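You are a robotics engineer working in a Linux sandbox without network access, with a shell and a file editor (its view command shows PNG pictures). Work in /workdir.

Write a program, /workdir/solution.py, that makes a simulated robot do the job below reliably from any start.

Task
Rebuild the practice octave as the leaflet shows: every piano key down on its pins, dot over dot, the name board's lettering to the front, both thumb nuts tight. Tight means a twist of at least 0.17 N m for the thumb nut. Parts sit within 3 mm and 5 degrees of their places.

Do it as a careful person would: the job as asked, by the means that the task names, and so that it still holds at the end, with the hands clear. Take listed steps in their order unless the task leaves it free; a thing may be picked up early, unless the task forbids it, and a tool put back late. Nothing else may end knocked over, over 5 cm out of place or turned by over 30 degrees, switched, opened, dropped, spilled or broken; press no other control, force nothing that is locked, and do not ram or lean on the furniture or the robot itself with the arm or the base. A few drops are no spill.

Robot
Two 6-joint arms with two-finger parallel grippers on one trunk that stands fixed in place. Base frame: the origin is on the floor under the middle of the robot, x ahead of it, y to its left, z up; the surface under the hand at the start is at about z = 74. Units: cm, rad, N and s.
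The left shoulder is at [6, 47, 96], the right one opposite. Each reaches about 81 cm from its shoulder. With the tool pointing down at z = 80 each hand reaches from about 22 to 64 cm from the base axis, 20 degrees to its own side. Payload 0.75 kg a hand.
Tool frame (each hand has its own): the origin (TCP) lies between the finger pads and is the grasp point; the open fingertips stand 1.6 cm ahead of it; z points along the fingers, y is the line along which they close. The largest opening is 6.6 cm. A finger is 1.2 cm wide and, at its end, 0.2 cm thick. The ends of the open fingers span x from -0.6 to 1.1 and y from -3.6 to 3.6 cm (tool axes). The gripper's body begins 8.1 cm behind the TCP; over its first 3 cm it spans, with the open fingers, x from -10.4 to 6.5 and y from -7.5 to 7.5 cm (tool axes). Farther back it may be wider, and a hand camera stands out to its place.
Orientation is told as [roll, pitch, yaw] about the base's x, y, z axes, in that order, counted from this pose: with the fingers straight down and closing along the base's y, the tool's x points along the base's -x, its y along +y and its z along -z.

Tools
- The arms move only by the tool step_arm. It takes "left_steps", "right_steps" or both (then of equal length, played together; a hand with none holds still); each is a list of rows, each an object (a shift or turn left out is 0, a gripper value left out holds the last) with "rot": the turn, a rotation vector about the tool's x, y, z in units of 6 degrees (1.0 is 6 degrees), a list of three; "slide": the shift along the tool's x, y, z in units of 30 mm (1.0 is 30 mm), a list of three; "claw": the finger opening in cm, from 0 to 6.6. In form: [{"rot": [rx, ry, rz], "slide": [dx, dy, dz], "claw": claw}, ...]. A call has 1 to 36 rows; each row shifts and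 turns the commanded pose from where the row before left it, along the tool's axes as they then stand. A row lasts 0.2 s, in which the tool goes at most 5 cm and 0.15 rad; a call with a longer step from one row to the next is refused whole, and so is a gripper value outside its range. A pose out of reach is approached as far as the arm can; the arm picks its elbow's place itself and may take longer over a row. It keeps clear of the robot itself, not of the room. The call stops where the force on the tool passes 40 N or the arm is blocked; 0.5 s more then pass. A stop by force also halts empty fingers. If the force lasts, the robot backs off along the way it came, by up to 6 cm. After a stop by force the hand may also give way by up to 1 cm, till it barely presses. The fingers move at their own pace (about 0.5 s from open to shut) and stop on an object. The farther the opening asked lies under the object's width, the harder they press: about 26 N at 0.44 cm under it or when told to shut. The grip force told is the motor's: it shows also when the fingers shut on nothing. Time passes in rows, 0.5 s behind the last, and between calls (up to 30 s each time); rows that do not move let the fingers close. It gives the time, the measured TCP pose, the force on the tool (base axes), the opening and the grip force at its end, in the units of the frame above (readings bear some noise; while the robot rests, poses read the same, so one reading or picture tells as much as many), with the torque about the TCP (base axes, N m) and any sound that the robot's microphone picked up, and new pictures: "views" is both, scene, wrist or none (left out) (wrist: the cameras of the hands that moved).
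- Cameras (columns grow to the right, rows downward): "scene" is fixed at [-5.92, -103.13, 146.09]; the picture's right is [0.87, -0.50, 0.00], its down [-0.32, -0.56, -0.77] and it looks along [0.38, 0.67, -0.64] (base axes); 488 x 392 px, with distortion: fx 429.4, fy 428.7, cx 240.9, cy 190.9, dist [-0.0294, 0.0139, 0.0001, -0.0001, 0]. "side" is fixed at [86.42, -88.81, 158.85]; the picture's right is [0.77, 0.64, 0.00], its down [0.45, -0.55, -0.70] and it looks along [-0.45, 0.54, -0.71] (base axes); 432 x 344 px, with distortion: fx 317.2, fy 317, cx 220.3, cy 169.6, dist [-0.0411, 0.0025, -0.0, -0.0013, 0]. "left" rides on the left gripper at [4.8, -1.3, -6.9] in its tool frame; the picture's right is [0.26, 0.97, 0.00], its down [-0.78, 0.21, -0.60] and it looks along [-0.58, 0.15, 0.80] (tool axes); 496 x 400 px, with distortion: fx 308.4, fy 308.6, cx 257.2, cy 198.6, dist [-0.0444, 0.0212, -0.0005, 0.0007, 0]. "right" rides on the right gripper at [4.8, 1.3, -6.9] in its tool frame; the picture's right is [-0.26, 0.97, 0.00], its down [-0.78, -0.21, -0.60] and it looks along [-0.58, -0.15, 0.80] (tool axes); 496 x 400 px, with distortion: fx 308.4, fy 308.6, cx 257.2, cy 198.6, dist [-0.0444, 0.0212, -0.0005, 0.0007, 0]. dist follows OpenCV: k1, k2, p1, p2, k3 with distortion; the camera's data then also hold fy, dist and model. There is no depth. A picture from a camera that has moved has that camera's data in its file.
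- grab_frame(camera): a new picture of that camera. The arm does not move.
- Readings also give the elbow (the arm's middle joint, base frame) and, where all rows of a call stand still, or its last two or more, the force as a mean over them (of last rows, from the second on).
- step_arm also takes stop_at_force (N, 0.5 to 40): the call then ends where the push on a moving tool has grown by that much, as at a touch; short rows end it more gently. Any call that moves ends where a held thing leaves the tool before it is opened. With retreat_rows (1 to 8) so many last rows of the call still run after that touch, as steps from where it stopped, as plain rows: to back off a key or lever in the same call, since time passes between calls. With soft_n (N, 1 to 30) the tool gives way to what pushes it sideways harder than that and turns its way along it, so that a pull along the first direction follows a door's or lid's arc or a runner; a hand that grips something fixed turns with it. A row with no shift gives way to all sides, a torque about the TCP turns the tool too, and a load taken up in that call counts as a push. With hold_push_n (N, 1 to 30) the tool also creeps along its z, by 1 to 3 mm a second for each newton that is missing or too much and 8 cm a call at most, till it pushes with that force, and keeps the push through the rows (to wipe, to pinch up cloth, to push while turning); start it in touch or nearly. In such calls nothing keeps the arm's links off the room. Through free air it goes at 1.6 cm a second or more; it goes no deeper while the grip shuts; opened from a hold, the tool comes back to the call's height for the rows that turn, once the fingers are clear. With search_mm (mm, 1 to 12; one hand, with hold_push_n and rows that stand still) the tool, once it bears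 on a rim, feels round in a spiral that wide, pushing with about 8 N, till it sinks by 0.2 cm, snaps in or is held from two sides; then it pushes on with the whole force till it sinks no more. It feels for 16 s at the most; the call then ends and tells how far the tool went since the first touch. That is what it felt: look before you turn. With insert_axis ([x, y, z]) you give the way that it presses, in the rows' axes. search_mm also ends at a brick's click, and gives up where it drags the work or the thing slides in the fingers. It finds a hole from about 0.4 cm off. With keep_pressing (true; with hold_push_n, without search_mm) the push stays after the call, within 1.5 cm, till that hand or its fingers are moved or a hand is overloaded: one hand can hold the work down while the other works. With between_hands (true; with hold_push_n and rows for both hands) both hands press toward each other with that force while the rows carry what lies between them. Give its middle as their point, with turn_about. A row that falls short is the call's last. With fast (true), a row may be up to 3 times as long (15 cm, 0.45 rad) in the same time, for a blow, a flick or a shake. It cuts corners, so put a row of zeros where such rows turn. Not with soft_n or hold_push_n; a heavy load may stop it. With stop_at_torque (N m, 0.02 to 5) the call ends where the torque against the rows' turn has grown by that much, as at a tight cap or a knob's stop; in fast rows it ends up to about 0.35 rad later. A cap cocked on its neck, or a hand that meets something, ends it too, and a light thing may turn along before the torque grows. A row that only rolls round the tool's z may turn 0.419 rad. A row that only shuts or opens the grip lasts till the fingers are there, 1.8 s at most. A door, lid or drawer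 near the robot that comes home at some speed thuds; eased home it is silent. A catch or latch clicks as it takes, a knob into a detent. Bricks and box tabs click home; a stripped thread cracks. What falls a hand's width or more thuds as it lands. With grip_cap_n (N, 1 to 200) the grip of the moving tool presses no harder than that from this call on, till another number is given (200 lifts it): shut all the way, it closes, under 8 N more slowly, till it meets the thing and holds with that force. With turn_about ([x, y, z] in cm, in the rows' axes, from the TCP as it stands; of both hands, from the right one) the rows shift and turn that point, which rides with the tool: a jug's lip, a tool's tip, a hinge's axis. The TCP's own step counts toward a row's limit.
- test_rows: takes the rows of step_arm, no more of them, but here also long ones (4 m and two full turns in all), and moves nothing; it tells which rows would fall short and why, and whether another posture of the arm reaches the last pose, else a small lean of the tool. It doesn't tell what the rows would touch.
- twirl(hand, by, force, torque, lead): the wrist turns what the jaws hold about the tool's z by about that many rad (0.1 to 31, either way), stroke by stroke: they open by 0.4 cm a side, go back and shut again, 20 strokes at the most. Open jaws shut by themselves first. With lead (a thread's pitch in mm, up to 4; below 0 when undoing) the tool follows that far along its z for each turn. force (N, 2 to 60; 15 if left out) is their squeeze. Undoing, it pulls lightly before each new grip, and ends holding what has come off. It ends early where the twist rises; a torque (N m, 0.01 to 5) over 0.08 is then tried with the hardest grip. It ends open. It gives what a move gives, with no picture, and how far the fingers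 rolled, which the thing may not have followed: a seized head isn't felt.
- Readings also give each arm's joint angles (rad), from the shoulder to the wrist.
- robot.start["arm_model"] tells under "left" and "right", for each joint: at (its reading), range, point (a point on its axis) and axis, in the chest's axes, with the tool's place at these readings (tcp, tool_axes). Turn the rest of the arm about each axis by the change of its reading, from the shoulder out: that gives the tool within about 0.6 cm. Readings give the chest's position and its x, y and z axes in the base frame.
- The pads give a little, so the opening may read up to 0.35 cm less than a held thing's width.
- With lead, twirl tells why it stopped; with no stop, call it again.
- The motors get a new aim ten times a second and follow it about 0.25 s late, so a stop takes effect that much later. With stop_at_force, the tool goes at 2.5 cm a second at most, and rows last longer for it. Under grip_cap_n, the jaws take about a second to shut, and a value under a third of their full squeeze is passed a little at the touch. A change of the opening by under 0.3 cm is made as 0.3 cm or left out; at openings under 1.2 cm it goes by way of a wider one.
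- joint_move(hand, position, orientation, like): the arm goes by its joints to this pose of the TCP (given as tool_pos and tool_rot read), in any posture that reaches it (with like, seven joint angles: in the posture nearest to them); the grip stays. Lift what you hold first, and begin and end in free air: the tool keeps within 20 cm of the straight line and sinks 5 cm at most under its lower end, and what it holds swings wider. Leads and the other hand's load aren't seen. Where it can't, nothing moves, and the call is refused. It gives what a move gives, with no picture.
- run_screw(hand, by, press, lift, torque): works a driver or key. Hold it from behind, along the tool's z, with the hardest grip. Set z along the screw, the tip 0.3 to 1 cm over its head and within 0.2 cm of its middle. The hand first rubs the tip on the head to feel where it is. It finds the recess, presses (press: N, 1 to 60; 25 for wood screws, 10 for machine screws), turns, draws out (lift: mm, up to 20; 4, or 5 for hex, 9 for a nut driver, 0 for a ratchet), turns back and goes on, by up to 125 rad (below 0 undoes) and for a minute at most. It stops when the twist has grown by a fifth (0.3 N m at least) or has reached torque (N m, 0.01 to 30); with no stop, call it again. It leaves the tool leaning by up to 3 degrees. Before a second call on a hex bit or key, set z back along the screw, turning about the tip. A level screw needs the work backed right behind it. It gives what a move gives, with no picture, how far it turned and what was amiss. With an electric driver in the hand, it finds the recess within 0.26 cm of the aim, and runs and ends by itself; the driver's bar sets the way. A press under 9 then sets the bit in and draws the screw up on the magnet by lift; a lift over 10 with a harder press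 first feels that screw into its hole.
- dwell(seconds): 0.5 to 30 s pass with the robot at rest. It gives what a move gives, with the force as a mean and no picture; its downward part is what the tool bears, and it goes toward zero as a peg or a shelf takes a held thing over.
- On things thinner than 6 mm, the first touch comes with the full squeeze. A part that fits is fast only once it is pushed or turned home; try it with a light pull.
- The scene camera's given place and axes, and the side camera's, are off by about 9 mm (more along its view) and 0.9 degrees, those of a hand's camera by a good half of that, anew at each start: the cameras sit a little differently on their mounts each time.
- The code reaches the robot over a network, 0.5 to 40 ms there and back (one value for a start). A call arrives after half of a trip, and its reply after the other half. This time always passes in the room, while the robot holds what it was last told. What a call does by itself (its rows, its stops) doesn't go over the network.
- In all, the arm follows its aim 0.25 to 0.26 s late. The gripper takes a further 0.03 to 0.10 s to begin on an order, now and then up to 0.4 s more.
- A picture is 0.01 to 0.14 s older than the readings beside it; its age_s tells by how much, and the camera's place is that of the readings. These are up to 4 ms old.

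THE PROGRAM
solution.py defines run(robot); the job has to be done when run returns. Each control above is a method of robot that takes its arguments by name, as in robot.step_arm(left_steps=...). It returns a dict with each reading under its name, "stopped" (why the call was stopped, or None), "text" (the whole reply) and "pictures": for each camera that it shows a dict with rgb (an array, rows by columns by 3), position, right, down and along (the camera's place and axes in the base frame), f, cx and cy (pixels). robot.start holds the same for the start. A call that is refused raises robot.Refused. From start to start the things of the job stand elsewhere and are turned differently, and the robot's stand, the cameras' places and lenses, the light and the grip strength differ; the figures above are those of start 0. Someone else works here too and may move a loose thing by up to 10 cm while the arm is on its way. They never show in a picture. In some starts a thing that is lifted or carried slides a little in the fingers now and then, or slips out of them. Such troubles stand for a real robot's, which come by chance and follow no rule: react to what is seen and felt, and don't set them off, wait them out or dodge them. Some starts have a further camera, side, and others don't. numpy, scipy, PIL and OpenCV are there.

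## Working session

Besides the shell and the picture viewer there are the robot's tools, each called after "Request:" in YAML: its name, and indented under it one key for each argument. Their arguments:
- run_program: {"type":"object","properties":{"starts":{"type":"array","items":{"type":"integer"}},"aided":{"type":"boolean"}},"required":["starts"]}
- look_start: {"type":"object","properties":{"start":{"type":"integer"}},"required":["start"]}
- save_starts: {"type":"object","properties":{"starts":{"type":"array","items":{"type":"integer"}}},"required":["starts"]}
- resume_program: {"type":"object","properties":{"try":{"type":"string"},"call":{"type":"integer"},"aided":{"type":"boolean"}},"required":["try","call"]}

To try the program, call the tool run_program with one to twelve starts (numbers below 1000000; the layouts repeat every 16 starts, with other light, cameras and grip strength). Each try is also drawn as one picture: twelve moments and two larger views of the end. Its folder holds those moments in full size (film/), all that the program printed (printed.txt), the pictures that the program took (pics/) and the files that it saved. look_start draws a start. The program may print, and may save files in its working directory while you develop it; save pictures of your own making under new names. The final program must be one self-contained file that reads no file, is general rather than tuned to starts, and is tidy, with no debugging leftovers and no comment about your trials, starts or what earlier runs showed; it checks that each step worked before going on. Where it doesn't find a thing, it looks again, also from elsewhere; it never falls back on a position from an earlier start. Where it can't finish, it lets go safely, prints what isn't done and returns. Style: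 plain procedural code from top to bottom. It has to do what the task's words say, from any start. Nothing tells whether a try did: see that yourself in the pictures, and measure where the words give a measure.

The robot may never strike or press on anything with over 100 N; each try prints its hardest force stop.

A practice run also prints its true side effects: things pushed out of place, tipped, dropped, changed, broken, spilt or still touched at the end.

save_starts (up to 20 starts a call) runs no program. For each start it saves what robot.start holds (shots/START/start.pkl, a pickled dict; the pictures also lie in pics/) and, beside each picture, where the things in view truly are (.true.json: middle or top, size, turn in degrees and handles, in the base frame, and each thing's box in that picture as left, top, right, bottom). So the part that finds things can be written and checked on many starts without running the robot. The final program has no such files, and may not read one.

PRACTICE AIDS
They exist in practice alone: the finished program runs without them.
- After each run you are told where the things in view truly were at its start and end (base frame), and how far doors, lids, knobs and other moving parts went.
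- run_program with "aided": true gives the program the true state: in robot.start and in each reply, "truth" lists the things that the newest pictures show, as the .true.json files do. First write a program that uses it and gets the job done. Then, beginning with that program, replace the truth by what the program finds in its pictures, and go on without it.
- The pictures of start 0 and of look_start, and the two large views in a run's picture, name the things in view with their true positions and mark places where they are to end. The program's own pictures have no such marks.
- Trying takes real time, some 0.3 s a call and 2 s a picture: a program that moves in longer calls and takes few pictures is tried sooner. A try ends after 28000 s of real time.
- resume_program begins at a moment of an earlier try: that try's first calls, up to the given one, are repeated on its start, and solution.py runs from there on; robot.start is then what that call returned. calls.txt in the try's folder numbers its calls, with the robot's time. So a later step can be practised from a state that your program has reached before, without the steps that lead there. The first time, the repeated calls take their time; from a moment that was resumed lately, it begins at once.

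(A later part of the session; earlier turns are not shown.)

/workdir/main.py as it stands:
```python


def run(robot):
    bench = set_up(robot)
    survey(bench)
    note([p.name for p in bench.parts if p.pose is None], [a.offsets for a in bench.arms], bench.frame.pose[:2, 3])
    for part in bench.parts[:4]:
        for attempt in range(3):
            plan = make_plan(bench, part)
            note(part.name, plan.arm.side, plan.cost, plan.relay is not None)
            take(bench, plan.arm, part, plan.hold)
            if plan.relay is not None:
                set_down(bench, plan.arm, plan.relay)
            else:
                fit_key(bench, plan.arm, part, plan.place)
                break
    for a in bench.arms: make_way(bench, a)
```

```bash
cd /workdir && ls -la . src runs && wc -l src/*.py main.py shim.py && cat build.sh
```

```text
.:
total 252
drwxr-xr-x  9 agent agent  4096 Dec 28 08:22 .
drwxr-xr-x 22 root  root   4096 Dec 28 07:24 ..
drwxr-xr-x  2 agent agent  4096 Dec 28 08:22 __pycache__
-rwxr-xr-x  1 agent agent   149 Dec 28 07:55 build.sh
-rw-r--r--  1 agent agent  3119 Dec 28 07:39 bundle.py
-rw-r--r--  1 agent agent  1405 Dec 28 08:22 dev.py
-rw-r--r--  1 agent agent  1889 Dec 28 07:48 ex_cal.py
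-rw-r--r--  1 agent agent  3252 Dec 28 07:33 ex_lib.py
-rw-r--r--  1 agent agent  3455 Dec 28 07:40 fit_finger.py
-rw-r--r--  1 agent agent   673 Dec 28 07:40 fit_frame.py
-rw-r--r--  1 agent agent   896 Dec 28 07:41 fit_frame2.py
-rw-r--r--  1 agent agent  1276 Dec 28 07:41 fit_frame3.py
-rw-r--r--  1 agent agent   749 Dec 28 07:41 fit_kin.py
-rw-r--r--  1 agent agent   678 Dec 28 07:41 fit_kin2.py
-rw-r--r--  1 agent agent  4544 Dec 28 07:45 fit_parts.py
-rw-r--r--  1 agent agent  3244 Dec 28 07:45 fit_parts2.py
-rw-r--r--  1 agent agent  1509 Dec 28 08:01 fit_sag.py
-rw-r--r--  1 agent agent  2041 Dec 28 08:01 fit_sag2.py
-rw-r--r--  1 agent agent  1664 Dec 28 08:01 fit_sag3.py
-rw-r--r--  1 agent agent   350 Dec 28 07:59 lg.py
-rw-r--r--  1 agent agent   651 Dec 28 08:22 main.py
-rw-r--r--  1 agent agent  2481 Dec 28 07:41 models_dev.py
-rw-r--r--  1 agent agent  1403 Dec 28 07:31 ortho.py
drwxr-xr-x  2 agent agent  4096 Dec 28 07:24 pics
drwxr-xr-x 24 agent agent  4096 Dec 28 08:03 runs
-rw-r--r--  1 agent agent  1888 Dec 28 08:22 shim.py
drwxr-xr-x 18 agent agent  4096 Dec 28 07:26 shots
-rw-r--r--  1 agent agent   591 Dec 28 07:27 show.py
-rw-r--r--  1 agent agent 67528 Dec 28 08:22 solution.py
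drwxr-xr-x  2 agent agent  4096 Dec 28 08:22 src
drwxr-xr-x  3 agent agent  4096 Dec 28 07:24 start0
-rw-r--r--  1 agent agent  3129 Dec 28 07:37 sysid.py
-rw-r--r--  1 agent agent   563 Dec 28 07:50 sysid2.py
-rw-r--r--  1 agent agent  2816 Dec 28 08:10 t_col.py
-rw-r--r--  1 agent agent   511 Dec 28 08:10 t_col2.py
-rw-r--r--  1 agent agent  1085 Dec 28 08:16 t_dbg.py
-rw-r--r--  1 agent agent  1740 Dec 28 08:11 t_find.py
-rw-r--r--  1 agent agent  1187 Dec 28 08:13 t_loc.py
-rw-r--r--  1 agent agent   511 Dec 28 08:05 t_mount.py
-rw-r--r--  1 agent agent   908 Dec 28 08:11 t_parts.py
-rw-r--r--  1 agent agent   740 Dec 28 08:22 t_plan.py
-rw-r--r--  1 agent agent   919 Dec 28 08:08 t_search.py
-rw-r--r--  1 agent agent   587 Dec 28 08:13 t_view.py
drwxr-xr-x  2 agent agent  4096 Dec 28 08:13 tmp

runs:
total 96
drwxr-xr-x 24 agent agent 4096 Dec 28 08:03 .
drwxr-xr-x  9 agent agent 4096 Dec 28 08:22 ..
drwxr-xr-x  4 agent agent 4096 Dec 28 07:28 002_start0
drwxr-xr-x  4 agent agent 4096 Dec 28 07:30 003_start0
drwxr-xr-x  4 agent agent 4096 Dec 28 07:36 004_start0
drwxr-xr-x  4 agent agent 4096 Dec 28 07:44 005_start0
drwxr-xr-x  4 agent agent 4096 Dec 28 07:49 006_start0
drwxr-xr-x  4 agent agent 4096 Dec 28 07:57 007_start0
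drwxr-xr-x  4 agent agent 4096 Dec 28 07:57 007_start1
drwxr-xr-x  4 agent agent 4096 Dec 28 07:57 007_start2
drwxr-xr-x  4 agent agent 4096 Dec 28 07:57 007_start3
drwxr-xr-x  4 agent agent 4096 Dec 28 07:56 007_start4
drwxr-xr-x  4 agent agent 4096 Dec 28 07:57 007_start5
drwxr-xr-x  4 agent agent 4096 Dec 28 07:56 007_start6
drwxr-xr-x  4 agent agent 4096 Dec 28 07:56 007_start7
drwxr-xr-x  4 agent agent 4096 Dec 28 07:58 008_start10
drwxr-xr-x  4 agent agent 4096 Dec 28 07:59 008_start11
drwxr-xr-x  4 agent agent 4096 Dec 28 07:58 008_start12
drwxr-xr-x  4 agent agent 4096 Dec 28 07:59 008_start13
drwxr-xr-x  4 agent agent 4096 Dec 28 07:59 008_start14
drwxr-xr-x  4 agent agent 4096 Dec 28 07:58 008_start15
drwxr-xr-x  4 agent agent 4096 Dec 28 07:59 008_start8
drwxr-xr-x  4 agent agent 4096 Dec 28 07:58 008_start9
drwxr-xr-x  4 agent agent 4096 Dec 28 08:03 009_start3

src:
total 92
drwxr-xr-x 2 agent agent 4096 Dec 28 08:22 .
drwxr-xr-x 9 agent agent 4096 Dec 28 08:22 ..
-rw-r--r-- 1 agent agent 4256 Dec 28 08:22 a_geo.py
-rw-r--r-- 1 agent agent  910 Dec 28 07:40 b_fing.py
-rw-r--r-- 1 agent agent 5585 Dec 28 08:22 b_parts.py
-rw-r--r-- 1 agent agent 8056 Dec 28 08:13 c_vis.py
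-rw-r--r-- 1 agent agent 7555 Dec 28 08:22 d_arm.py
-rw-r--r-- 1 agent agent 6587 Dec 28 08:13 e_fit.py
-rw-r--r-- 1 agent agent 6553 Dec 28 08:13 f_find.py
-rw-r--r-- 1 agent agent 7146 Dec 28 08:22 g_survey.py
-rw-r--r-- 1 agent agent 7083 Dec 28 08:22 h_room.py
-rw-r--r-- 1 agent agent 2773 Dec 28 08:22 i_start.py
-rw-r--r-- 1 agent agent 7332 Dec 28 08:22 j_hold.py
-rw-r--r-- 1 agent agent 1153 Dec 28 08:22 k_fit.py
  130 src/a_geo.py
   18 src/b_fing.py
  105 src/b_parts.py
  138 src/c_vis.py
  163 src/d_arm.py
  122 src/e_fit.py
  117 src/f_find.py
  140 src/g_survey.py
  153 src/h_room.py
   62 src/i_start.py
  144 src/j_hold.py
   30 src/k_fit.py
   17 main.py
   35 shim.py
 1374 total
#!/bin/bash
# build.sh [main file]: dev build with logging shim
cd /workdir; cat src/*.py $1 shim.py > solution.py; python -m py_compile solution.py
```

```bash
cd /workdir && cat src/a_geo.py src/b_fing.py src/b_parts.py
```

```text
import itertools

import cv2
import numpy as np
from scipy.optimize import linear_sum_assignment
from scipy.spatial import ConvexHull
from scipy.spatial.transform import Rotation


class Record:
    def __init__(self, **fields):
        self.__dict__.update(fields)


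class Setback(Exception):
    """A step did not work out."""


# ---------------------------------------------------------------- poses (4 x 4, cm)

X, Y, Z = np.eye(3)
DOWN = np.diag([-1.0, 1.0, -1.0])


def turn(vector):
    return cv2.Rodrigues(np.array(vector, float))[0]


def turn_vector(matrix):
    return Rotation.from_matrix(matrix).as_rotvec()


def pose(position=(0, 0, 0), matrix=np.eye(3)):
    result = np.eye(4)
    result[:3, :3], result[:3, 3] = matrix, position
    return result


def inverse(a):
    return pose(-a[:3, :3].T @ a[:3, 3], a[:3, :3].T)


def apply(a, points):
    return np.asarray(points) @ a[:3, :3].T + a[:3, 3]


def twist(six):
    return pose(six[:3], turn(six[3:]))


def flat_pose(x, y, z, yaw):
    return pose((x, y, z), turn(Z * yaw))


def yaw_of(a):
    return np.arctan2(a[1, 0], a[0, 0])


def untwist(a):
    return np.r_[a[:3, 3], turn_vector(a[:3, :3])]


def shifted(a, shift):
    return pose(a[:3, 3] + shift, a[:3, :3])


def gap(a, b):
    """Shift and turn from pose a to pose b, in the axes that both are given in."""
    return np.r_[b[:3, 3] - a[:3, 3], turn_vector(b[:3, :3] @ a[:3, :3].T)]


def nudged(a, six):
    return pose(a[:3, 3] + six[:3], turn(six[3:]) @ a[:3, :3])


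def norm(vector):
    return float(np.linalg.norm(vector))


# ---------------------------------------------------------------- shapes made of convex solids

PAINTS = {  # of faces that look up
    "table": (86, 118, 95), "board": (182, 170, 113), "wood": (195, 198, 135), "white": (220, 263, 245),
    "black": (62, 70, 65), "mahogany": (101, 80, 67), "felt": (74, 107, 83), "steel": (195, 185, 135),
    "brass": (143, 136, 74), "hole": (62, 60, 42), "finger": (58, 62, 60), "shelf": (72, 82, 82),
    "red": (202, 88, 79), "orange": (222, 159, 79), "yellow": (221, 252, 88), "green": (80, 179, 93),
    "teal": (72, 190, 187), "blue": (74, 121, 224), "purple": (121, 91, 181), "pink": (222, 175, 210),
}
PAINT = {name: number for number, name in enumerate(PAINTS)}
LOG_PAINTS = np.log(np.array(list(PAINTS.values())) + 15.0)


def solid(points, paint, traced=True):
    """A convex solid; only the edges of traced solids are sought in pictures."""
    return Record(points=np.array(points, float), paint=PAINT[paint], traced=traced)


def box(xs, ys, zs, paint, traced=True):
    return solid(list(itertools.product(xs, ys, zs)), paint, traced)


def rod(x, y, radius, zs, paint, sides=12, traced=True):
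    angles = (np.arange(sides) + 0.5) * 2 * np.pi / sides
    radius = radius * (1 + 3.3 / sides ** 2)
    return solid([(x + radius * np.cos(a), y + radius * np.sin(a), z) for z in zs for a in angles], paint, traced)


def padded(rows, length):
    return rows[np.minimum(np.arange(length), len(rows) - 1)]


def shape(solids):
    """Packs solids into arrays of corners, face planes and edges."""
    all_planes, edges, faces = [], [], []
    for number, item in enumerate(solids):
        planes = ConvexHull(item.points).equations
        planes = planes[np.unique(planes.round(4) + 0.0, axis=0, return_index=True)[1]]
        on_face = np.abs(item.points @ planes[:, :3].T + planes[:, 3]) < 1e-4
        all_planes.append(padded(planes, 18))
        for i, j in itertools.combinations(range(len(planes)), 2) if item.traced else ():
            shared = np.flatnonzero(on_face[:, i] & on_face[:, j])
            if len(shared) == 2:
                edges.append((number, *shared))
                faces.append((planes[i], planes[j]))
    corners = np.array([padded(item.points, 32) for item in solids])
    edges, faces = np.array(edges, int).reshape(-1, 3), np.array(faces).reshape(-1, 2, 4)
    return Record(corners=corners, planes=np.array(all_planes), paint=np.array([item.paint for item in solids]),
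                  edges=edges, ends=corners[edges[:, :1], edges[:, 1:]], faces=faces,
                  sharp=(faces[:, 0, :3] * faces[:, 1, :3]).sum(1) < 0.68,
                  low=corners.min((0, 1)), high=corners.max((0, 1)))


def finger_solids(opening, margin=0.0):
    """The two tapered fingers in the tool's frame, grown by a margin."""
    solids = []
    for side in (1, -1):
        tip = itertools.product((-0.204 - margin, 0.803 + margin), (-0.006 - margin, 0.162 + margin), (1.627 + margin,))
        root = itertools.product((-2.452 - margin, 2.027 + margin), (0.622 - margin, 2.949 + margin), (-4.6,))
        solids.append(solid([(x, side * (opening / 2 + y), z) for x, y, z in (*tip, *root)], "finger"))
    return solids


def finger_mask(opening):
    """What the fingers and their rounded roots hide from the hand's camera."""
    profile = ((2.1, -4.3), (2.9, -4.7), (3.25, -5.4), (3.1, -6.4), (-2.6, -4.3), (-3.2, -6.4))
    roots = [solid([(x, side * (opening / 2 + y), z) for x, z in profile for y in (0.55, 3.1)], "finger")
             for side in (1, -1)]
    return shape(finger_solids(opening, 0.05) + roots)


# ---------------------------------------------------------------- the octave: x to the back, y to the left, z up

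TABLE = 74.0
SHELF, SHELF_EDGE = 83.3, 18.3
SHADE = 0.13  # the lowest edge of a thing is lost in its own shadow
BOARD = 1.5
KEY_BED = BOARD + 1.15
BALANCE_X = 15.2
WHITE_KEYS = {"red": 0.49, "orange": 0.0, "yellow": -0.49, "green": 0.49, "teal": 0.165, "blue": -0.165,
              "purple": -0.49, "pink": 0.0}  # dot colour: how far the tail lies off the head's middle
WHITE_YS = (3.5 - np.arange(8)) * 2.35
BLACK_YS = (7.285, 4.465, 0.335, -2.35, -5.037)
SIDE_Y = 10.74
STUD_X, STUD_FOOT, STUD_TOP = 21.0, BOARD + 3.9, BOARD + 6.03


def frame_solids():
    solids = [box((-1.37, 26.5), (-11.89, 11.89), (SHADE, BOARD), "board"),
              box((14.75, 15.65), (-9.33, 9.33), (BOARD, KEY_BED), "board"),
              box((23.25, 25.55), (-9.42, 9.42), (BOARD, BOARD + 1.03), "board"),
              box((23.27, 25.53), (-9.4, 9.4), (BOARD + 1.03, BOARD + 1.05), "felt")]
    for (colour, tail), y in zip(WHITE_KEYS.items(), WHITE_YS):
        solids.append(rod(1.0, y, 0.8, (BOARD - 0.02, BOARD + 0.005), colour, 16))
    fronts = [(3.0, y, 0.7, y + tail) for tail, y in zip(WHITE_KEYS.values(), WHITE_YS)]
    for x, y, felt, tail_y in fronts + [(6.8, y, 0.6, y) for y in BLACK_YS]:
        solids += [rod(x, y, felt, (BOARD, BOARD + 0.08), "felt", 16),
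                   rod(x, y, 0.17, (BOARD + 0.08, BOARD + 1.3), "steel"),
                   rod(BALANCE_X, tail_y, 0.177, (KEY_BED, BOARD + 3.75), "steel")]
    for side in (1, -1):
        post = (side * 9.57, side * 11.91)
        solids += [rod(x, side * SIDE_Y, 0.3, (BOARD, BOARD + 0.91), "board") for x in (2.8, 9.8)]
        solids += [rod(-0.8, side * 8.0, 0.2, (BOARD, BOARD + 0.65), "steel"),
                   box((12.13, 14.27), post, (BOARD, BOARD + 3.2), "mahogany"),
                   box((12.13, 12.61), post, (BOARD + 3.2, BOARD + 5.78), "mahogany"),
                   box((13.79, 14.27), post, (BOARD + 3.2, BOARD + 5.78), "mahogany"),
                   box((12.61, 13.79), (side * 11.22, post[1]), (BOARD + 3.2, BOARD + 5.78), "mahogany"),
                   box((19.82, 22.17), post, (BOARD, STUD_FOOT), "mahogany"),
                   rod(STUD_X, side * SIDE_Y, 0.27, (STUD_FOOT, STUD_TOP), "brass")]
    return solids


def mark(x, y, radius, z, paint):
    return rod(x, y, radius, (z - 0.02, z + 0.005), paint, 16 if radius > 0.5 else 12)


def white_key_solids(colour):
    y = WHITE_KEYS[colour]
    head = (-1.12, 1.12)
    tail = head if colour == "pink" else (y - 0.635, y + 0.635)
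    return [box((-13, -8.48), head, (SHADE, 1.79), "wood"), box((-8.48, 13), tail, (SHADE, 1.79), "wood"),
            box((-13, -8.48), head, (1.79, 1.8), "white"), box((-8.48, -0.21), tail, (1.79, 1.8), "white"),
            mark(-11.17, 0, 0.79, 1.8, colour), mark(BALANCE_X - 13, y, 0.23, 1.79, "hole")]


def black_key_solids():
    sides = (-0.62, 0.62)
    cap = [(x, y, 1.8) for x in (-10.63, -2.85) for y in (-0.58, 0.58)]
    cap += [(x, y, 2.95) for x in (-10.09, -2.86) for y in (-0.505, 0.505)]
    return [box((-10.65, -2.85), sides, (SHADE, 0.83), "wood"), box((-2.85, 10.62), sides, (SHADE, 1.79), "wood"),
            box((-10.65, -2.85), sides, (0.83, 1.8), "black"), solid(cap, "black"), mark(-0.15, 0, 0.23, 1.79, "hole")]


def cheek_solids():
    profile = ((-5.95, SHADE), (5.95, SHADE), (5.95, 4.4), (-2.97, 4.4), (-5.95, 2.98))
    return [solid([(x, y, z) for x, z in profile for y in (-1.185, 1.185)], "mahogany")]


def bar_solids(length, width, height, paint):
    return [box((-length / 2, length / 2), (-width / 2, width / 2), (SHADE, height), paint)]


def rail_solids():
    return bar_solids(23.8, 1.75, 1.2, "board") + [mark(x, 0, 0.34, 1.2, "hole") for x in (SIDE_Y, -SIDE_Y)]


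def nut_solids():
    return [rod(0, 0, 1.235, (SHADE, 1.45), "brass", 16), mark(0, 0, 0.32, 1.45, "hole")]


def make_part(name, kind, solids, place=None, tail=0.0):
    """A part has its origin in the middle of its underside; place is where it belongs on the frame."""
    return Record(name=name, kind=kind, form=shape(solids), place=place, tail=tail, drop=1.25 if kind in ('white', 'wide', 'black') else 0.0, pose=None, holder=None, fitted=False)


def make_platform():
    """The top of the robot's own stand, which serves as a shelf between the hands."""
    platform = make_part("platform", "fixed", [box((-20, SHELF_EDGE), (-59, 59), (77.3, SHELF), "shelf", False)])
    platform.pose = np.eye(4)
    return platform


def make_parts():
    """The parts in the leaflet's order."""
    across = np.pi / 2
    parts = [make_part(colour + " key", "wide" if colour == "pink" else "white", white_key_solids(colour),
                       flat_pose(13.0, y, KEY_BED, 0), WHITE_KEYS[colour]) for colour, y in zip(WHITE_KEYS, WHITE_YS)]
    parts += [make_part("black key", "black", black_key_solids(), flat_pose(15.35, y, KEY_BED, 0)) for y in BLACK_YS]
    parts += [make_part("cheek block", "cheek", cheek_solids(), flat_pose(6.0, y, BOARD, 0)) for y in (SIDE_Y, -SIDE_Y)]
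    parts += [make_part("front strip", "strip", bar_solids(23.8, 1.08, 2.15, "mahogany"), flat_pose(-0.8, 0, BOARD, across)),
              make_part("name board", "name", bar_solids(22.16, 1.02, 3.35, "black"), flat_pose(13.2, 0, BOARD + 3.2, across)),
              make_part("rail", "rail", rail_solids(), flat_pose(STUD_X, 0, STUD_FOOT, across))]
    parts += [make_part("thumb nut", "nut", nut_solids(), flat_pose(STUD_X, y, STUD_FOOT + 1.2, 0)) for y in (SIDE_Y, -SIDE_Y)]
    return parts
```

```bash
cd /workdir && cat src/c_vis.py src/d_arm.py src/e_fit.py
```

```text
# ---------------------------------------------------------------- matching shapes to pictures

def to_pixels(picture, flat):
    """Pixels of points on the camera's plane z = 1."""
    x, y = flat[..., 0], flat[..., 1]
    k1, k2, p1, p2, k3 = picture.get("dist", np.zeros(5))
    r = np.minimum(x * x + y * y, 2.5)
    scale = 1 + r * (k1 + r * (k2 + r * k3))
    column = picture["f"] * (x * scale + 2 * p1 * x * y + p2 * (r + 2 * x * x)) + picture["cx"]
    row = picture.get("fy", picture["f"]) * (y * scale + p1 * (r + 2 * y * y) + 2 * p2 * x * y) + picture["cy"]
    return column.astype(np.float32), row.astype(np.float32)


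def colours_at(picture, flat):
    """Colours at a two-dimensional array of such points, and which of them lie in the picture."""
    column, row = to_pixels(picture, flat)
    height, width = picture["rgb"].shape[:2]
    inside = (column > 2) & (column < width - 3) & (row > 2) & (row < height - 3)
    return cv2.remap(picture["rgb"].astype(np.float32), column, row, cv2.INTER_LINEAR), inside


def cast(bodies, flat):
    """Depth, paint, face normal and body of what each ray meets first; bodies are (shape, pose in camera)."""
    corners = np.concatenate([apply(a, form.corners) for form, a in bodies])
    planes = np.concatenate([form.planes @ inverse(a) for form, a in bodies])
    paints = np.concatenate([form.paint for form, a in bodies])
    owners = np.concatenate([np.full(len(form.paint), n) for n, (form, a) in enumerate(bodies)])
    outline = corners[..., :2] / np.maximum(corners[..., 2:], 1e-3)
    crosses = (corners[..., 2].min(1) < 1e-3)[:, None]
    low, high = np.where(crosses, -9, outline.min(1)), np.where(crosses, 9, outline.max(1))
    near = ((flat[:, :1] > low[:, 0]) & (flat[:, :1] < high[:, 0])
            & (flat[:, 1:] > low[:, 1]) & (flat[:, 1:] < high[:, 1]))
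    ray, item = np.nonzero(near)
    tested = planes[item]
    slope = tested[..., 0] * flat[ray, :1] + tested[..., 1] * flat[ray, 1:] + tested[..., 2]
    depth = -tested[..., 3] / np.where(np.abs(slope) < 1e-9, 1e-9, slope)
    entries = np.where(slope < 0, depth, -np.inf)
    entry, face = entries.max(1), entries.argmax(1)
    hits = np.flatnonzero((entry > 0) & (entry < np.where(slope >= 0, depth, np.inf).min(1)))
    hits = hits[np.argsort(entry[hits])]
    hits = hits[np.unique(ray[hits], return_index=True)[1]]
    met = Record(depth=np.full(len(flat), 999.0), paint=np.full(len(flat), PAINT["table"]),
                 normal=np.zeros((len(flat), 3)), body=np.full(len(flat), -1))
    met.depth[ray[hits]], met.paint[ray[hits]] = entry[hits], paints[item[hits]]
    met.normal[ray[hits]], met.body[ray[hits]] = tested[hits, face[hits], :3], owners[item[hits]]
    return met


def edge_points(form, a, spacing):
    """Points in the camera's frame along those edges of a shape that face it, evenly spaced in the picture."""
    facing = form.faces @ inverse(a)[:, 3] > 0
    chosen = np.flatnonzero(np.where(form.sharp, facing.any(1), facing[:, 0] != facing[:, 1]))
    ends = apply(a, form.ends[chosen])
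    walls = np.array([[1, 0, 0.9], [-1, 0, 0.9], [0, 1, 0.72], [0, -1, 0.72], [0, 0, 1]])
    first, last = ends[:, 0] @ walls.T - 0.2, ends[:, 1] @ walls.T - 0.2
    crossing = first / np.where(np.abs(first - last) < 1e-9, 1e-9, first - last)
    begin = np.where(first < 0, np.where(last < 0, 2, crossing), 0).max(1)
    end = np.where(last < 0, crossing, 1).min(1)
    kept = begin < end
    chosen, ends, begin, end = chosen[kept], ends[kept], begin[kept], end[kept]
    along = ends[:, 1] - ends[:, 0]
    p, q = ends[:, 0] + begin[:, None] * along, ends[:, 0] + end[:, None] * along
    span = q[:, :2] / q[:, 2:] - p[:, :2] / p[:, 2:]
    length = np.linalg.norm(span, axis=1)
    counts = (np.minimum(2 * length / spacing, length / spacing + 1.5) + (chosen * 0.618) % 1).astype(int)
    edge = np.repeat(np.arange(len(counts)), counts)
    share = (np.arange(len(edge)) - np.repeat(np.cumsum(counts) - counts, counts) + 0.5) / counts[edge]
    share = share * p[edge, 2] / (share * p[edge, 2] + (1 - share) * q[edge, 2])
    across = np.c_[-span[edge, 1], span[edge, 0]] / length[edge, None]
    return p[edge] + share[:, None] * (q - p)[edge], across, chosen[edge]


def find_edges(picture, bodies, sought, reach, up, spacing=6.0, masks=()):
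    """For points on the visible edges of the sought bodies: the likeliest edges in the picture across them."""
    pixel = 1 / picture["f"]
    found = [edge_points(*bodies[n], spacing * pixel) for n in sought]
    points, across, edge = (np.concatenate(column) for column in zip(*found))
    body = np.concatenate([np.full(len(item[0]), n) for n, item in zip(sought, found)])
    flat, count = points[:, :2] / points[:, 2:], len(points)
    met = cast(bodies, np.concatenate([flat - 1.6 * pixel * across, flat + 1.6 * pixel * across, flat]))
    one, two = slice(0, count), slice(count, 2 * count)
    paints = LOG_PAINTS[met.paint]
    aslant = np.where(met.body < 0, 0, 1 - np.clip(met.normal @ up, 0, 1))
    paints -= (0.29 * aslant * (paints.mean(1) - 3.3))[:, None]
    change = paints[two] - paints[one]
    differs = np.abs(change).max(1) > 0.2
    bends = (met.normal[one] * met.normal[two]).sum(1) < 0.75
    steps = np.abs(met.depth[one] - met.depth[two]) > 0.04 * points[:, 2]
    keep = (met.depth[2 * count:] > points[:, 2] - 0.08) & (differs | bends | steps)
    keep &= (met.body[one] == body) | (met.body[two] == body)
    if len(masks):
        keep &= cast(masks, flat).depth > points[:, 2]
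    change = change[keep]
    seen = Record(points=points[keep], across=across[keep], flat=flat[keep], body=body[keep], edge=edge[keep],
                  clear=differs[keep], outline=(met.body[one] != met.body[two])[keep], offsets=np.zeros((keep.sum(), 4)), odds=np.zeros((keep.sum(), 4)),
                  inside=np.zeros(keep.sum(), bool))
    if not keep.any():
        return seen

    stations = np.arange(-reach - 3, reach + 4)
    line = seen.flat[:, None] + stations[:, None] * pixel * seen.across[:, None]
    sideways = (seen.across[:, ::-1] * [pixel, -pixel])[:, None]
    profile, inside = colours_at(picture, line)
    for side in (-1.3, 1.3):
        profile += colours_at(picture, line + side * sideways)[0]
    profile /= 3
    slope = np.linalg.norm(profile[:, 4:-2] - profile[:, 2:-4], axis=2)
    logs = np.log(profile + 15)
    step = (logs[:, 5:-1] + logs[:, 6:] - logs[:, 1:-5] - logs[:, :-6]) / 2
    miss = step - change[:, None]
    spread = (0.22 ** 2 * np.ones((3, 3)) + 0.06 ** 2 * np.eye(3)
              + 0.35 ** 2 * change[:, :, None] * change[:, None, :])
    likeness = np.exp(-0.4 * np.einsum("nsi,nij,nsj->ns", miss, np.linalg.inv(spread), miss, optimize=True))
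    contrast = (slope / (profile[:, 3:-3].mean(2) + 25)) ** 2
    odds = (likeness + 0.01) * contrast / (contrast + 0.2 ** 2) * (inside[:, :-6] & inside[:, 6:])
    odds[:, 1:-1] *= (slope[:, 1:-1] >= slope[:, :-2]) & (slope[:, 1:-1] > slope[:, 2:])
    best = 1 + np.argsort(-odds[:, 1:-1], axis=1)[:, :4]
    before, peak, after = (np.take_along_axis(slope, best + k, 1) for k in (-1, 0, 1))
    seen.offsets = best - reach + np.clip(0.5 * (after - before) / (np.abs(2 * peak - before - after) + 1e-6), -1, 1)
    seen.odds = np.take_along_axis(odds, best, 1) * np.where(seen.clear, 1.0, 0.35)[:, None]
    seen.inside = inside[:, reach] & inside[:, reach + 6]
    return seen


def assign(seen, moved, blur):
    """Residuals and weights of edge points that have moved so many pixels, for a given uncertainty."""
    miss = seen.offsets - moved[:, None]
    odds = seen.odds * np.exp(-0.5 * (miss / blur) ** 2)
    total = odds.sum(1) + 1e-9
    return (odds * miss).sum(1) / total, total / (total + 0.08)


def edge_jacobian(points, across, focal, a):
    """Pixels across the edges per unit of a twist in the frame a (a pose in the camera's frame)."""
    slope = focal * np.c_[across, -(across * points[:, :2]).sum(1) / points[:, 2]] / points[:, 2:]
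    return np.c_[slope @ a[:3, :3], np.cross(points - a[:3, 3], slope) @ a[:3, :3]]


# ---------------------------------------------------------------- the arms

UPPER_ARM, FOREARM, HAND, ELBOW_LEAN = 30.594, 30.0, 20.0, 0.1974
REACH = UPPER_ARM + FOREARM - 0.15
JOINT_LOW = np.array([-2.0, -1.2, 0.0, -2.2, 0.25, -3.0])
JOINT_HIGH = np.array([2.0, 1.21, 2.9, 2.2, 2.15, 3.0])
FRICTION = np.array([0.0029, 0.005, 0.0075, 0.0024, 0.0026, 0.003])


def tool_poses(arm, q):
    """Tool poses for rows of six joint angles."""
    upper, fore = q[:, 1] + ELBOW_LEAN, q[:, 1] + q[:, 2]
    out = UPPER_ARM * np.sin(upper) + FOREARM * np.sin(fore)
    wrist = np.c_[out * np.cos(q[:, 0]), out * np.sin(q[:, 0]), UPPER_ARM * np.cos(upper) + FOREARM * np.cos(fore)]
    poses = np.tile(np.eye(4), (len(q), 1, 1))
    poses[:, :3, :3] = (Rotation.from_euler("ZY", np.c_[q[:, 0], fore]) * Rotation.from_euler("ZYZ", q[:, 3:])).as_matrix()
    poses[:, :3, 3] = arm.shoulder + wrist + HAND * poses[:, :3, 2]
    return poses


def wrists(arm, poses):
    return poses[:, :3, 3] - HAND * poses[:, :3, 2] - arm.shoulder


def joints_for(arm, poses):
    """Joint angles for these tool poses; a wrist that is too far out is drawn in."""
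    poses = np.reshape(poses, (-1, 4, 4))
    wrist = wrists(arm, poses)
    span = np.clip(np.linalg.norm(wrist, axis=1), 1.0, UPPER_ARM + FOREARM - 0.01)
    line = np.arctan2(np.hypot(wrist[:, 0], wrist[:, 1]), wrist[:, 2])
    upper = line - np.arccos((span ** 2 + UPPER_ARM ** 2 - FOREARM ** 2) / (2 * span * UPPER_ARM))
    fore = line + np.arccos((span ** 2 + FOREARM ** 2 - UPPER_ARM ** 2) / (2 * span * FOREARM))
    heading = np.arctan2(wrist[:, 1], wrist[:, 0])
    rest = Rotation.from_euler("ZY", np.c_[heading, fore]).inv().as_matrix() @ poses[:, :3, :3]
    return np.c_[heading, upper - ELBOW_LEAN, fore - upper + ELBOW_LEAN, np.arctan2(rest[:, 1, 2], rest[:, 0, 2]),
                 np.arccos(np.clip(rest[:, 2, 2], -1, 1)), np.arctan2(rest[:, 2, 1], -rest[:, 2, 0])]


def spare_reach(arm, poses):
    """How many cm each pose lies inside the arm's reach; below zero where a joint cannot take it."""
    poses = np.reshape(poses, (-1, 4, 4))
    q = joints_for(arm, poses) - arm.offsets
    room = np.minimum(q - JOINT_LOW, JOINT_HIGH - q).min(1)
    return np.minimum(REACH - np.linalg.norm(wrists(arm, poses), axis=1), 40 * room)


def hand_pose(position, yaw=0.0, pitch=0.0, roll=0.0):
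    return pose(position, Rotation.from_euler("xyz", [roll, pitch, yaw]).as_matrix() @ DOWN)


def lean_and_yaw(arm, a):
    """A tool pose as a lean from straight down and a yaw, the latter counted as the wrist is wound."""
    axis = np.cross(-Z, a[:3, 2])
    lean = axis / max(norm(axis), 1e-9) * np.arctan2(norm(axis), -a[2, 2])
    upright = turn(-lean) @ a[:3, :3] @ DOWN
    q = joints_for(arm, a)[0]
    wound = q[0] - q[5] - q[3] * np.cos(q[4])
    return lean, wound + (np.arctan2(upright[1, 0], upright[0, 0]) - wound + np.pi) % (2 * np.pi) - np.pi


def route(arm, stations, pace=1.0):
    """Poses, one a row, on straight lines through the stations."""
    poses = []
    for a, b in zip(stations, stations[1:]):
        (lean, yaw), (next_lean, next_yaw) = lean_and_yaw(arm, a), lean_and_yaw(arm, b)
        angle = np.hypot(norm(next_lean - lean), next_yaw - yaw)
        count = int(max(norm(b[:3, 3] - a[:3, 3]) / 3.6, angle / 0.115) / pace) + 1
        for share in np.arange(1, count + 1) / count:
            matrix = turn(lean + share * (next_lean - lean)) @ turn(Z * (yaw + share * (next_yaw - yaw))) @ DOWN
            poses.append(pose(a[:3, 3] + share * (b[:3, 3] - a[:3, 3]), matrix))
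    return np.array(poses)


def sag(q):
    """How far the arm's own weight draws each joint past its aim."""
    fore = q[:, 1] + q[:, 2]
    hand = np.sin(fore) * np.cos(q[:, 4]) + np.cos(fore) * np.sin(q[:, 4]) * np.cos(q[:, 3])
    levers = np.c_[np.sin(q[:, 1] + ELBOW_LEAN), np.sin(fore), hand]
    return levers @ np.array([[0, 0.0163, 0, 0, 0, 0], [0, 0.0149, 0.0063, 0, 0, 0], [0, 0.0044, 0.0065, 0, 0, 0]])


def make_arm(reply, side):
    """offsets are the errors of the joints' readings; trim is what the last picture added to them."""
    shoulder = np.add(reply["chest position"], reply["arm_model"][side]["point"][1])
    return Record(side=side, sign=1 if side == "left" else -1, shoulder=shoulder, offsets=np.zeros(6), trim=np.eye(4),
                  aim=None, mount=None, held=None)


def read_arms(bench, reply):
    """Takes in the readings of a reply; arm.pose is where the tool truly is, as far as is known."""
    bench.reply = reply
    for arm in bench.arms:
        roll, pitch, yaw = reply[arm.side + "_tool_rot"]
        arm.read = hand_pose(reply[arm.side + "_tool_pos"], yaw, pitch, roll)
        arm.joints = joints_for(arm, arm.read)[0]
        arm.pose = arm.trim @ tool_poses(arm, arm.joints[None] + arm.offsets)[0]
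        arm.opening = max(reply[arm.side + "_grip_width"], 0.0)
        if arm.aim is None:
            arm.aim = tool_poses(arm, arm.joints - sag(arm.joints[None]))[0]
        if arm.held:
            arm.held.pose = arm.pose @ arm.held.grip


def rows_to(arm, aims):
    """Rows that take the commanded pose through the aims."""
    rows = []
    for aim in aims:
        whole = untwist(inverse(arm.aim) @ aim)
        for left in range(int(max(norm(whole[:3]) / 4.9, norm(whole[3:]) / 0.147)) + 1, 0, -1):
            step = untwist(inverse(arm.aim) @ aim) / left
            rows.append({"slide": (step[:3] / 3).tolist(), "rot": (step[3:] / np.radians(6)).tolist()})
            arm.aim = arm.aim @ twist(step)
    return rows


def play(bench, arm, rows, **options):
    """Plays rows; tells whether they ran to their end."""
    for first in range(0, len(rows), 36):
        read_arms(bench, bench.robot.step_arm(**{arm.side + "_steps": rows[first:first + 36]}, **options))
        if bench.reply["stopped"]:
            arm.aim = arm.read
            return False
    return True


def move(bench, arm, *stations, claw=None, pace=1.0, free=True, **options):
    """Moves through true tool poses and tells whether nothing stopped it.

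    Each joint is led by its sag and its friction, and the latter is taken back at the end. After a move
    through free air, what is left of the error corrects the idea of where the commanded pose lies.
    """
    path = inverse(arm.trim) @ np.array([arm.pose, *route(arm, [arm.pose, *stations], pace)])
    q = joints_for(arm, path) - arm.offsets
    droop = sag(q[1:])
    friction = FRICTION + 0.63 * np.abs(droop) * (np.arange(6) == 1)
    led = q[1:] - droop + friction * np.clip(np.diff(q, axis=0) / 0.001, -1, 1)
    rows = rows_to(arm, tool_poses(arm, np.vstack([led, led[-1], led[-1], q[-1] - droop[-1]])))
    if claw is not None:
        rows[0]["claw"] = claw
    ended = play(bench, arm, rows, **options)
    if ended and free:
        error = gap(tool_poses(arm, q[-1:])[0], arm.read)
        usual = np.repeat([0.2, 0.006], 3)
        arm.aim = nudged(arm.aim, error - 0.7 * np.clip(error, -usual, usual))
    return ended


def arrive(bench, arm, target, within=0.08, **options):
    """Moves to a pose in free air, and again till it is met; tells how far off it stays."""
    for _ in range(4):
        if not move(bench, arm, target, **options):
            raise Setback("the hand met something")
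        error = gap(target, arm.pose)
        miss = max(norm(error[:2]), abs(error[2]) / 2, 12 * norm(error[3:]))
        if miss < within:
            break
    return miss


def set_fingers(bench, arm, opening):
    play(bench, arm, [{"claw": float(np.clip(opening, 0, 6.6))}])


# ---------------------------------------------------------------- fitting cameras and things to pictures

WIDE = ((40, 18), (28, 12), (18, 7), (10, 4), (6, 2), (4, 1))  # pixels: how far to seek edges, and how sure they are
MEDIUM, FINE = WIDE[2:], WIDE[4:]
OFFSET_SPREAD = np.array([0.025, 0.012, 0.012, 0.05, 0.02, 0.03])
CAMERA_SPREAD = np.array([0.15, 0.15, 0.15, 0.004, 0.004, 0.004])


def lying(a, shift, yaw):
    """The spread of the pose a where it can only slide and turn on a level top."""
    upward = np.arange(3) == np.abs(a[2, :3]).argmax()
    return np.r_[np.where(upward, 1e-3, shift), np.where(upward, yaw, 1e-4)]


def take_shot(bench, arm):
    """The picture of this hand's camera in the last reply."""
    return Record(picture=bench.reply["pictures"][arm.side], arm=arm, joints=arm.joints, opening=arm.opening,
                  fingers=finger_mask(arm.opening), slack=np.zeros(6))


def camera_pose(shot):
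    return tool_poses(shot.arm, shot.joints[None] + shot.arm.offsets)[0] @ shot.arm.mount @ twist(shot.slack)


def camera_jacobian(shot):
    """The camera's twist per unit of each joint's offset."""
    poses = tool_poses(shot.arm, shot.joints + shot.arm.offsets + 1e-4 * np.eye(7, 6, -1)) @ shot.arm.mount
    return np.array([untwist(inverse(poses[0]) @ a) for a in poses[1:]]).T / 1e-4


def in_view(form, a):
    corners = apply(a, list(itertools.product(*zip(form.low, form.high))))
    walls = np.array([[1, 0, 0.9], [-1, 0, 0.9], [0, 1, 0.72], [0, -1, 0.72]])
    return (corners @ walls.T > 0).any(0).all()


def bodies_in(shot, things):
    """Those of the things that may show in a shot, and their shapes and poses in the camera's frame."""
    view = inverse(camera_pose(shot))
    placed = {thing: inverse(shot.arm.mount) @ thing.grip if thing.holder is shot.arm else view @ thing.pose
              for thing in things if thing.pose is not None}
    shown = [thing for thing, a in placed.items() if in_view(thing.form, a)]
    return shown, [(thing.form, placed[thing]) for thing in shown]


def refine(shots, things, spreads, schedule, arms=(), slack=CAMERA_SPREAD):
    """Shifts the cameras, the things named in spreads and the arms' joint offsets till the edges match.

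    Gives for each thing the number of its clear edge points, and the share of them that were found,
    lengthwise or crosswise, whichever is less.
    """
    unknowns = [*arms, *shots, *spreads]
    columns = {unknown: np.arange(6) + 6 * n for n, unknown in enumerate(unknowns)}
    firmness = np.concatenate([OFFSET_SPREAD] * len(arms) + [slack] * len(shots) + list(spreads.values())) ** -2.0
    strayed = np.concatenate([arm.offsets for arm in arms] + [shot.slack for shot in shots] + [np.zeros(6)] * len(spreads))
    for reach, blur in schedule:
        terms = []
        for shot in shots:
            shown, bodies = bodies_in(shot, things)
            if not shown:
                continue
            seen = find_edges(shot.picture, bodies, range(len(bodies)), reach, camera_pose(shot)[2, :3],
                              masks=[(shot.fingers, inverse(shot.arm.mount))])
            focal = shot.picture["f"]
            standing = np.array([thing.holder is not shot.arm for thing in shown])[seen.body, None]
            blocks = {shot: -edge_jacobian(seen.points, seen.across, focal, np.eye(4)) * standing}
            if shot.arm in arms:
                blocks[shot.arm] = blocks[shot] @ camera_jacobian(shot)
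            for n, thing in enumerate(shown):
                if thing in spreads:
                    blocks[thing] = edge_jacobian(seen.points, seen.across, focal, bodies[n][1]) * (seen.body == n)[:, None]
            terms.append((seen, shown, bodies, np.hstack(list(blocks.values())), np.concatenate([columns[k] for k in blocks])))
        step = np.zeros(len(firmness))
        for spread in np.geomspace(blur, blur / 2, 5):
            normal, pull = np.diag(firmness), -firmness * (strayed + step)
            for seen, shown, bodies, jacobian, where in terms:
                miss, seen.found = assign(seen, jacobian @ step[where], spread)
                weighted = jacobian.T * seen.found / (4 * spread ** 2 + 1)
                normal[np.ix_(where, where)] += weighted @ jacobian
                pull[where] += weighted @ miss
            step += np.linalg.solve(normal, pull)
        strayed += step
        for arm in arms:
            arm.offsets = strayed[columns[arm]]
        for shot in shots:
            shot.slack = strayed[columns[shot]]
        for thing in spreads:
            thing.pose = thing.pose @ twist(step[columns[thing]])
            if thing.holder:
                thing.grip = thing.grip @ twist(step[columns[thing]])
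    matches = {thing: Record(found=np.zeros(3), sought=np.zeros(3)) for thing in things}
    for seen, shown, bodies, jacobian, where in terms:
        for n, thing in enumerate(shown):
            own = (seen.body == n) & seen.clear & seen.inside
            ways = edge_jacobian(seen.points[own], seen.across[own], 1, bodies[n][1])[:, :3] ** 2
            ways /= ways.sum(1, keepdims=True)
            matches[thing].found += seen.found[own] @ ways
            matches[thing].sought += ways.sum(0)
    for match in matches.values():
        match.share, match.count = (match.found / (match.sought + 1))[:2].min(), match.sought.sum()
    return matches


def mount_in(shot):
    """Where the hand's camera sits on the tool, from the fingers' edges in one of its pictures."""
    picture, fingers = shot.picture, shape(finger_solids(shot.opening))
    axes = Rotation.from_matrix(np.array([picture["right"], picture["down"], picture["along"]]).T).as_matrix()
    told = mount = inverse(tool_poses(shot.arm, shot.joints[None])[0]) @ pose(picture["position"], axes)
    firmness = np.diag(0.5 / np.repeat([0.4, 0.01], 3) ** 2)
    for reach, blur in ((45, 20), *WIDE[1:]):
        seen = find_edges(picture, [(fingers, inverse(mount))], [0], reach, axes[2], 4.0)
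        useful = seen.outline & seen.inside & (apply(mount, seen.points)[:, 2] > -3.6)
        jacobian = -edge_jacobian(seen.points, seen.across, picture["f"], np.eye(4))
        strayed, step = untwist(inverse(told) @ mount), np.zeros(6)
        for spread in np.geomspace(blur, blur / 2, 8):
            miss, found = assign(seen, jacobian @ step, spread)
            weighted = jacobian.T * found * useful / (4 * max(spread, 0.7) ** 2)
            step += np.linalg.solve(weighted @ jacobian + firmness, weighted @ miss - firmness @ (strayed + step))
        mount = mount @ twist(step)
    return untwist(mount)
```

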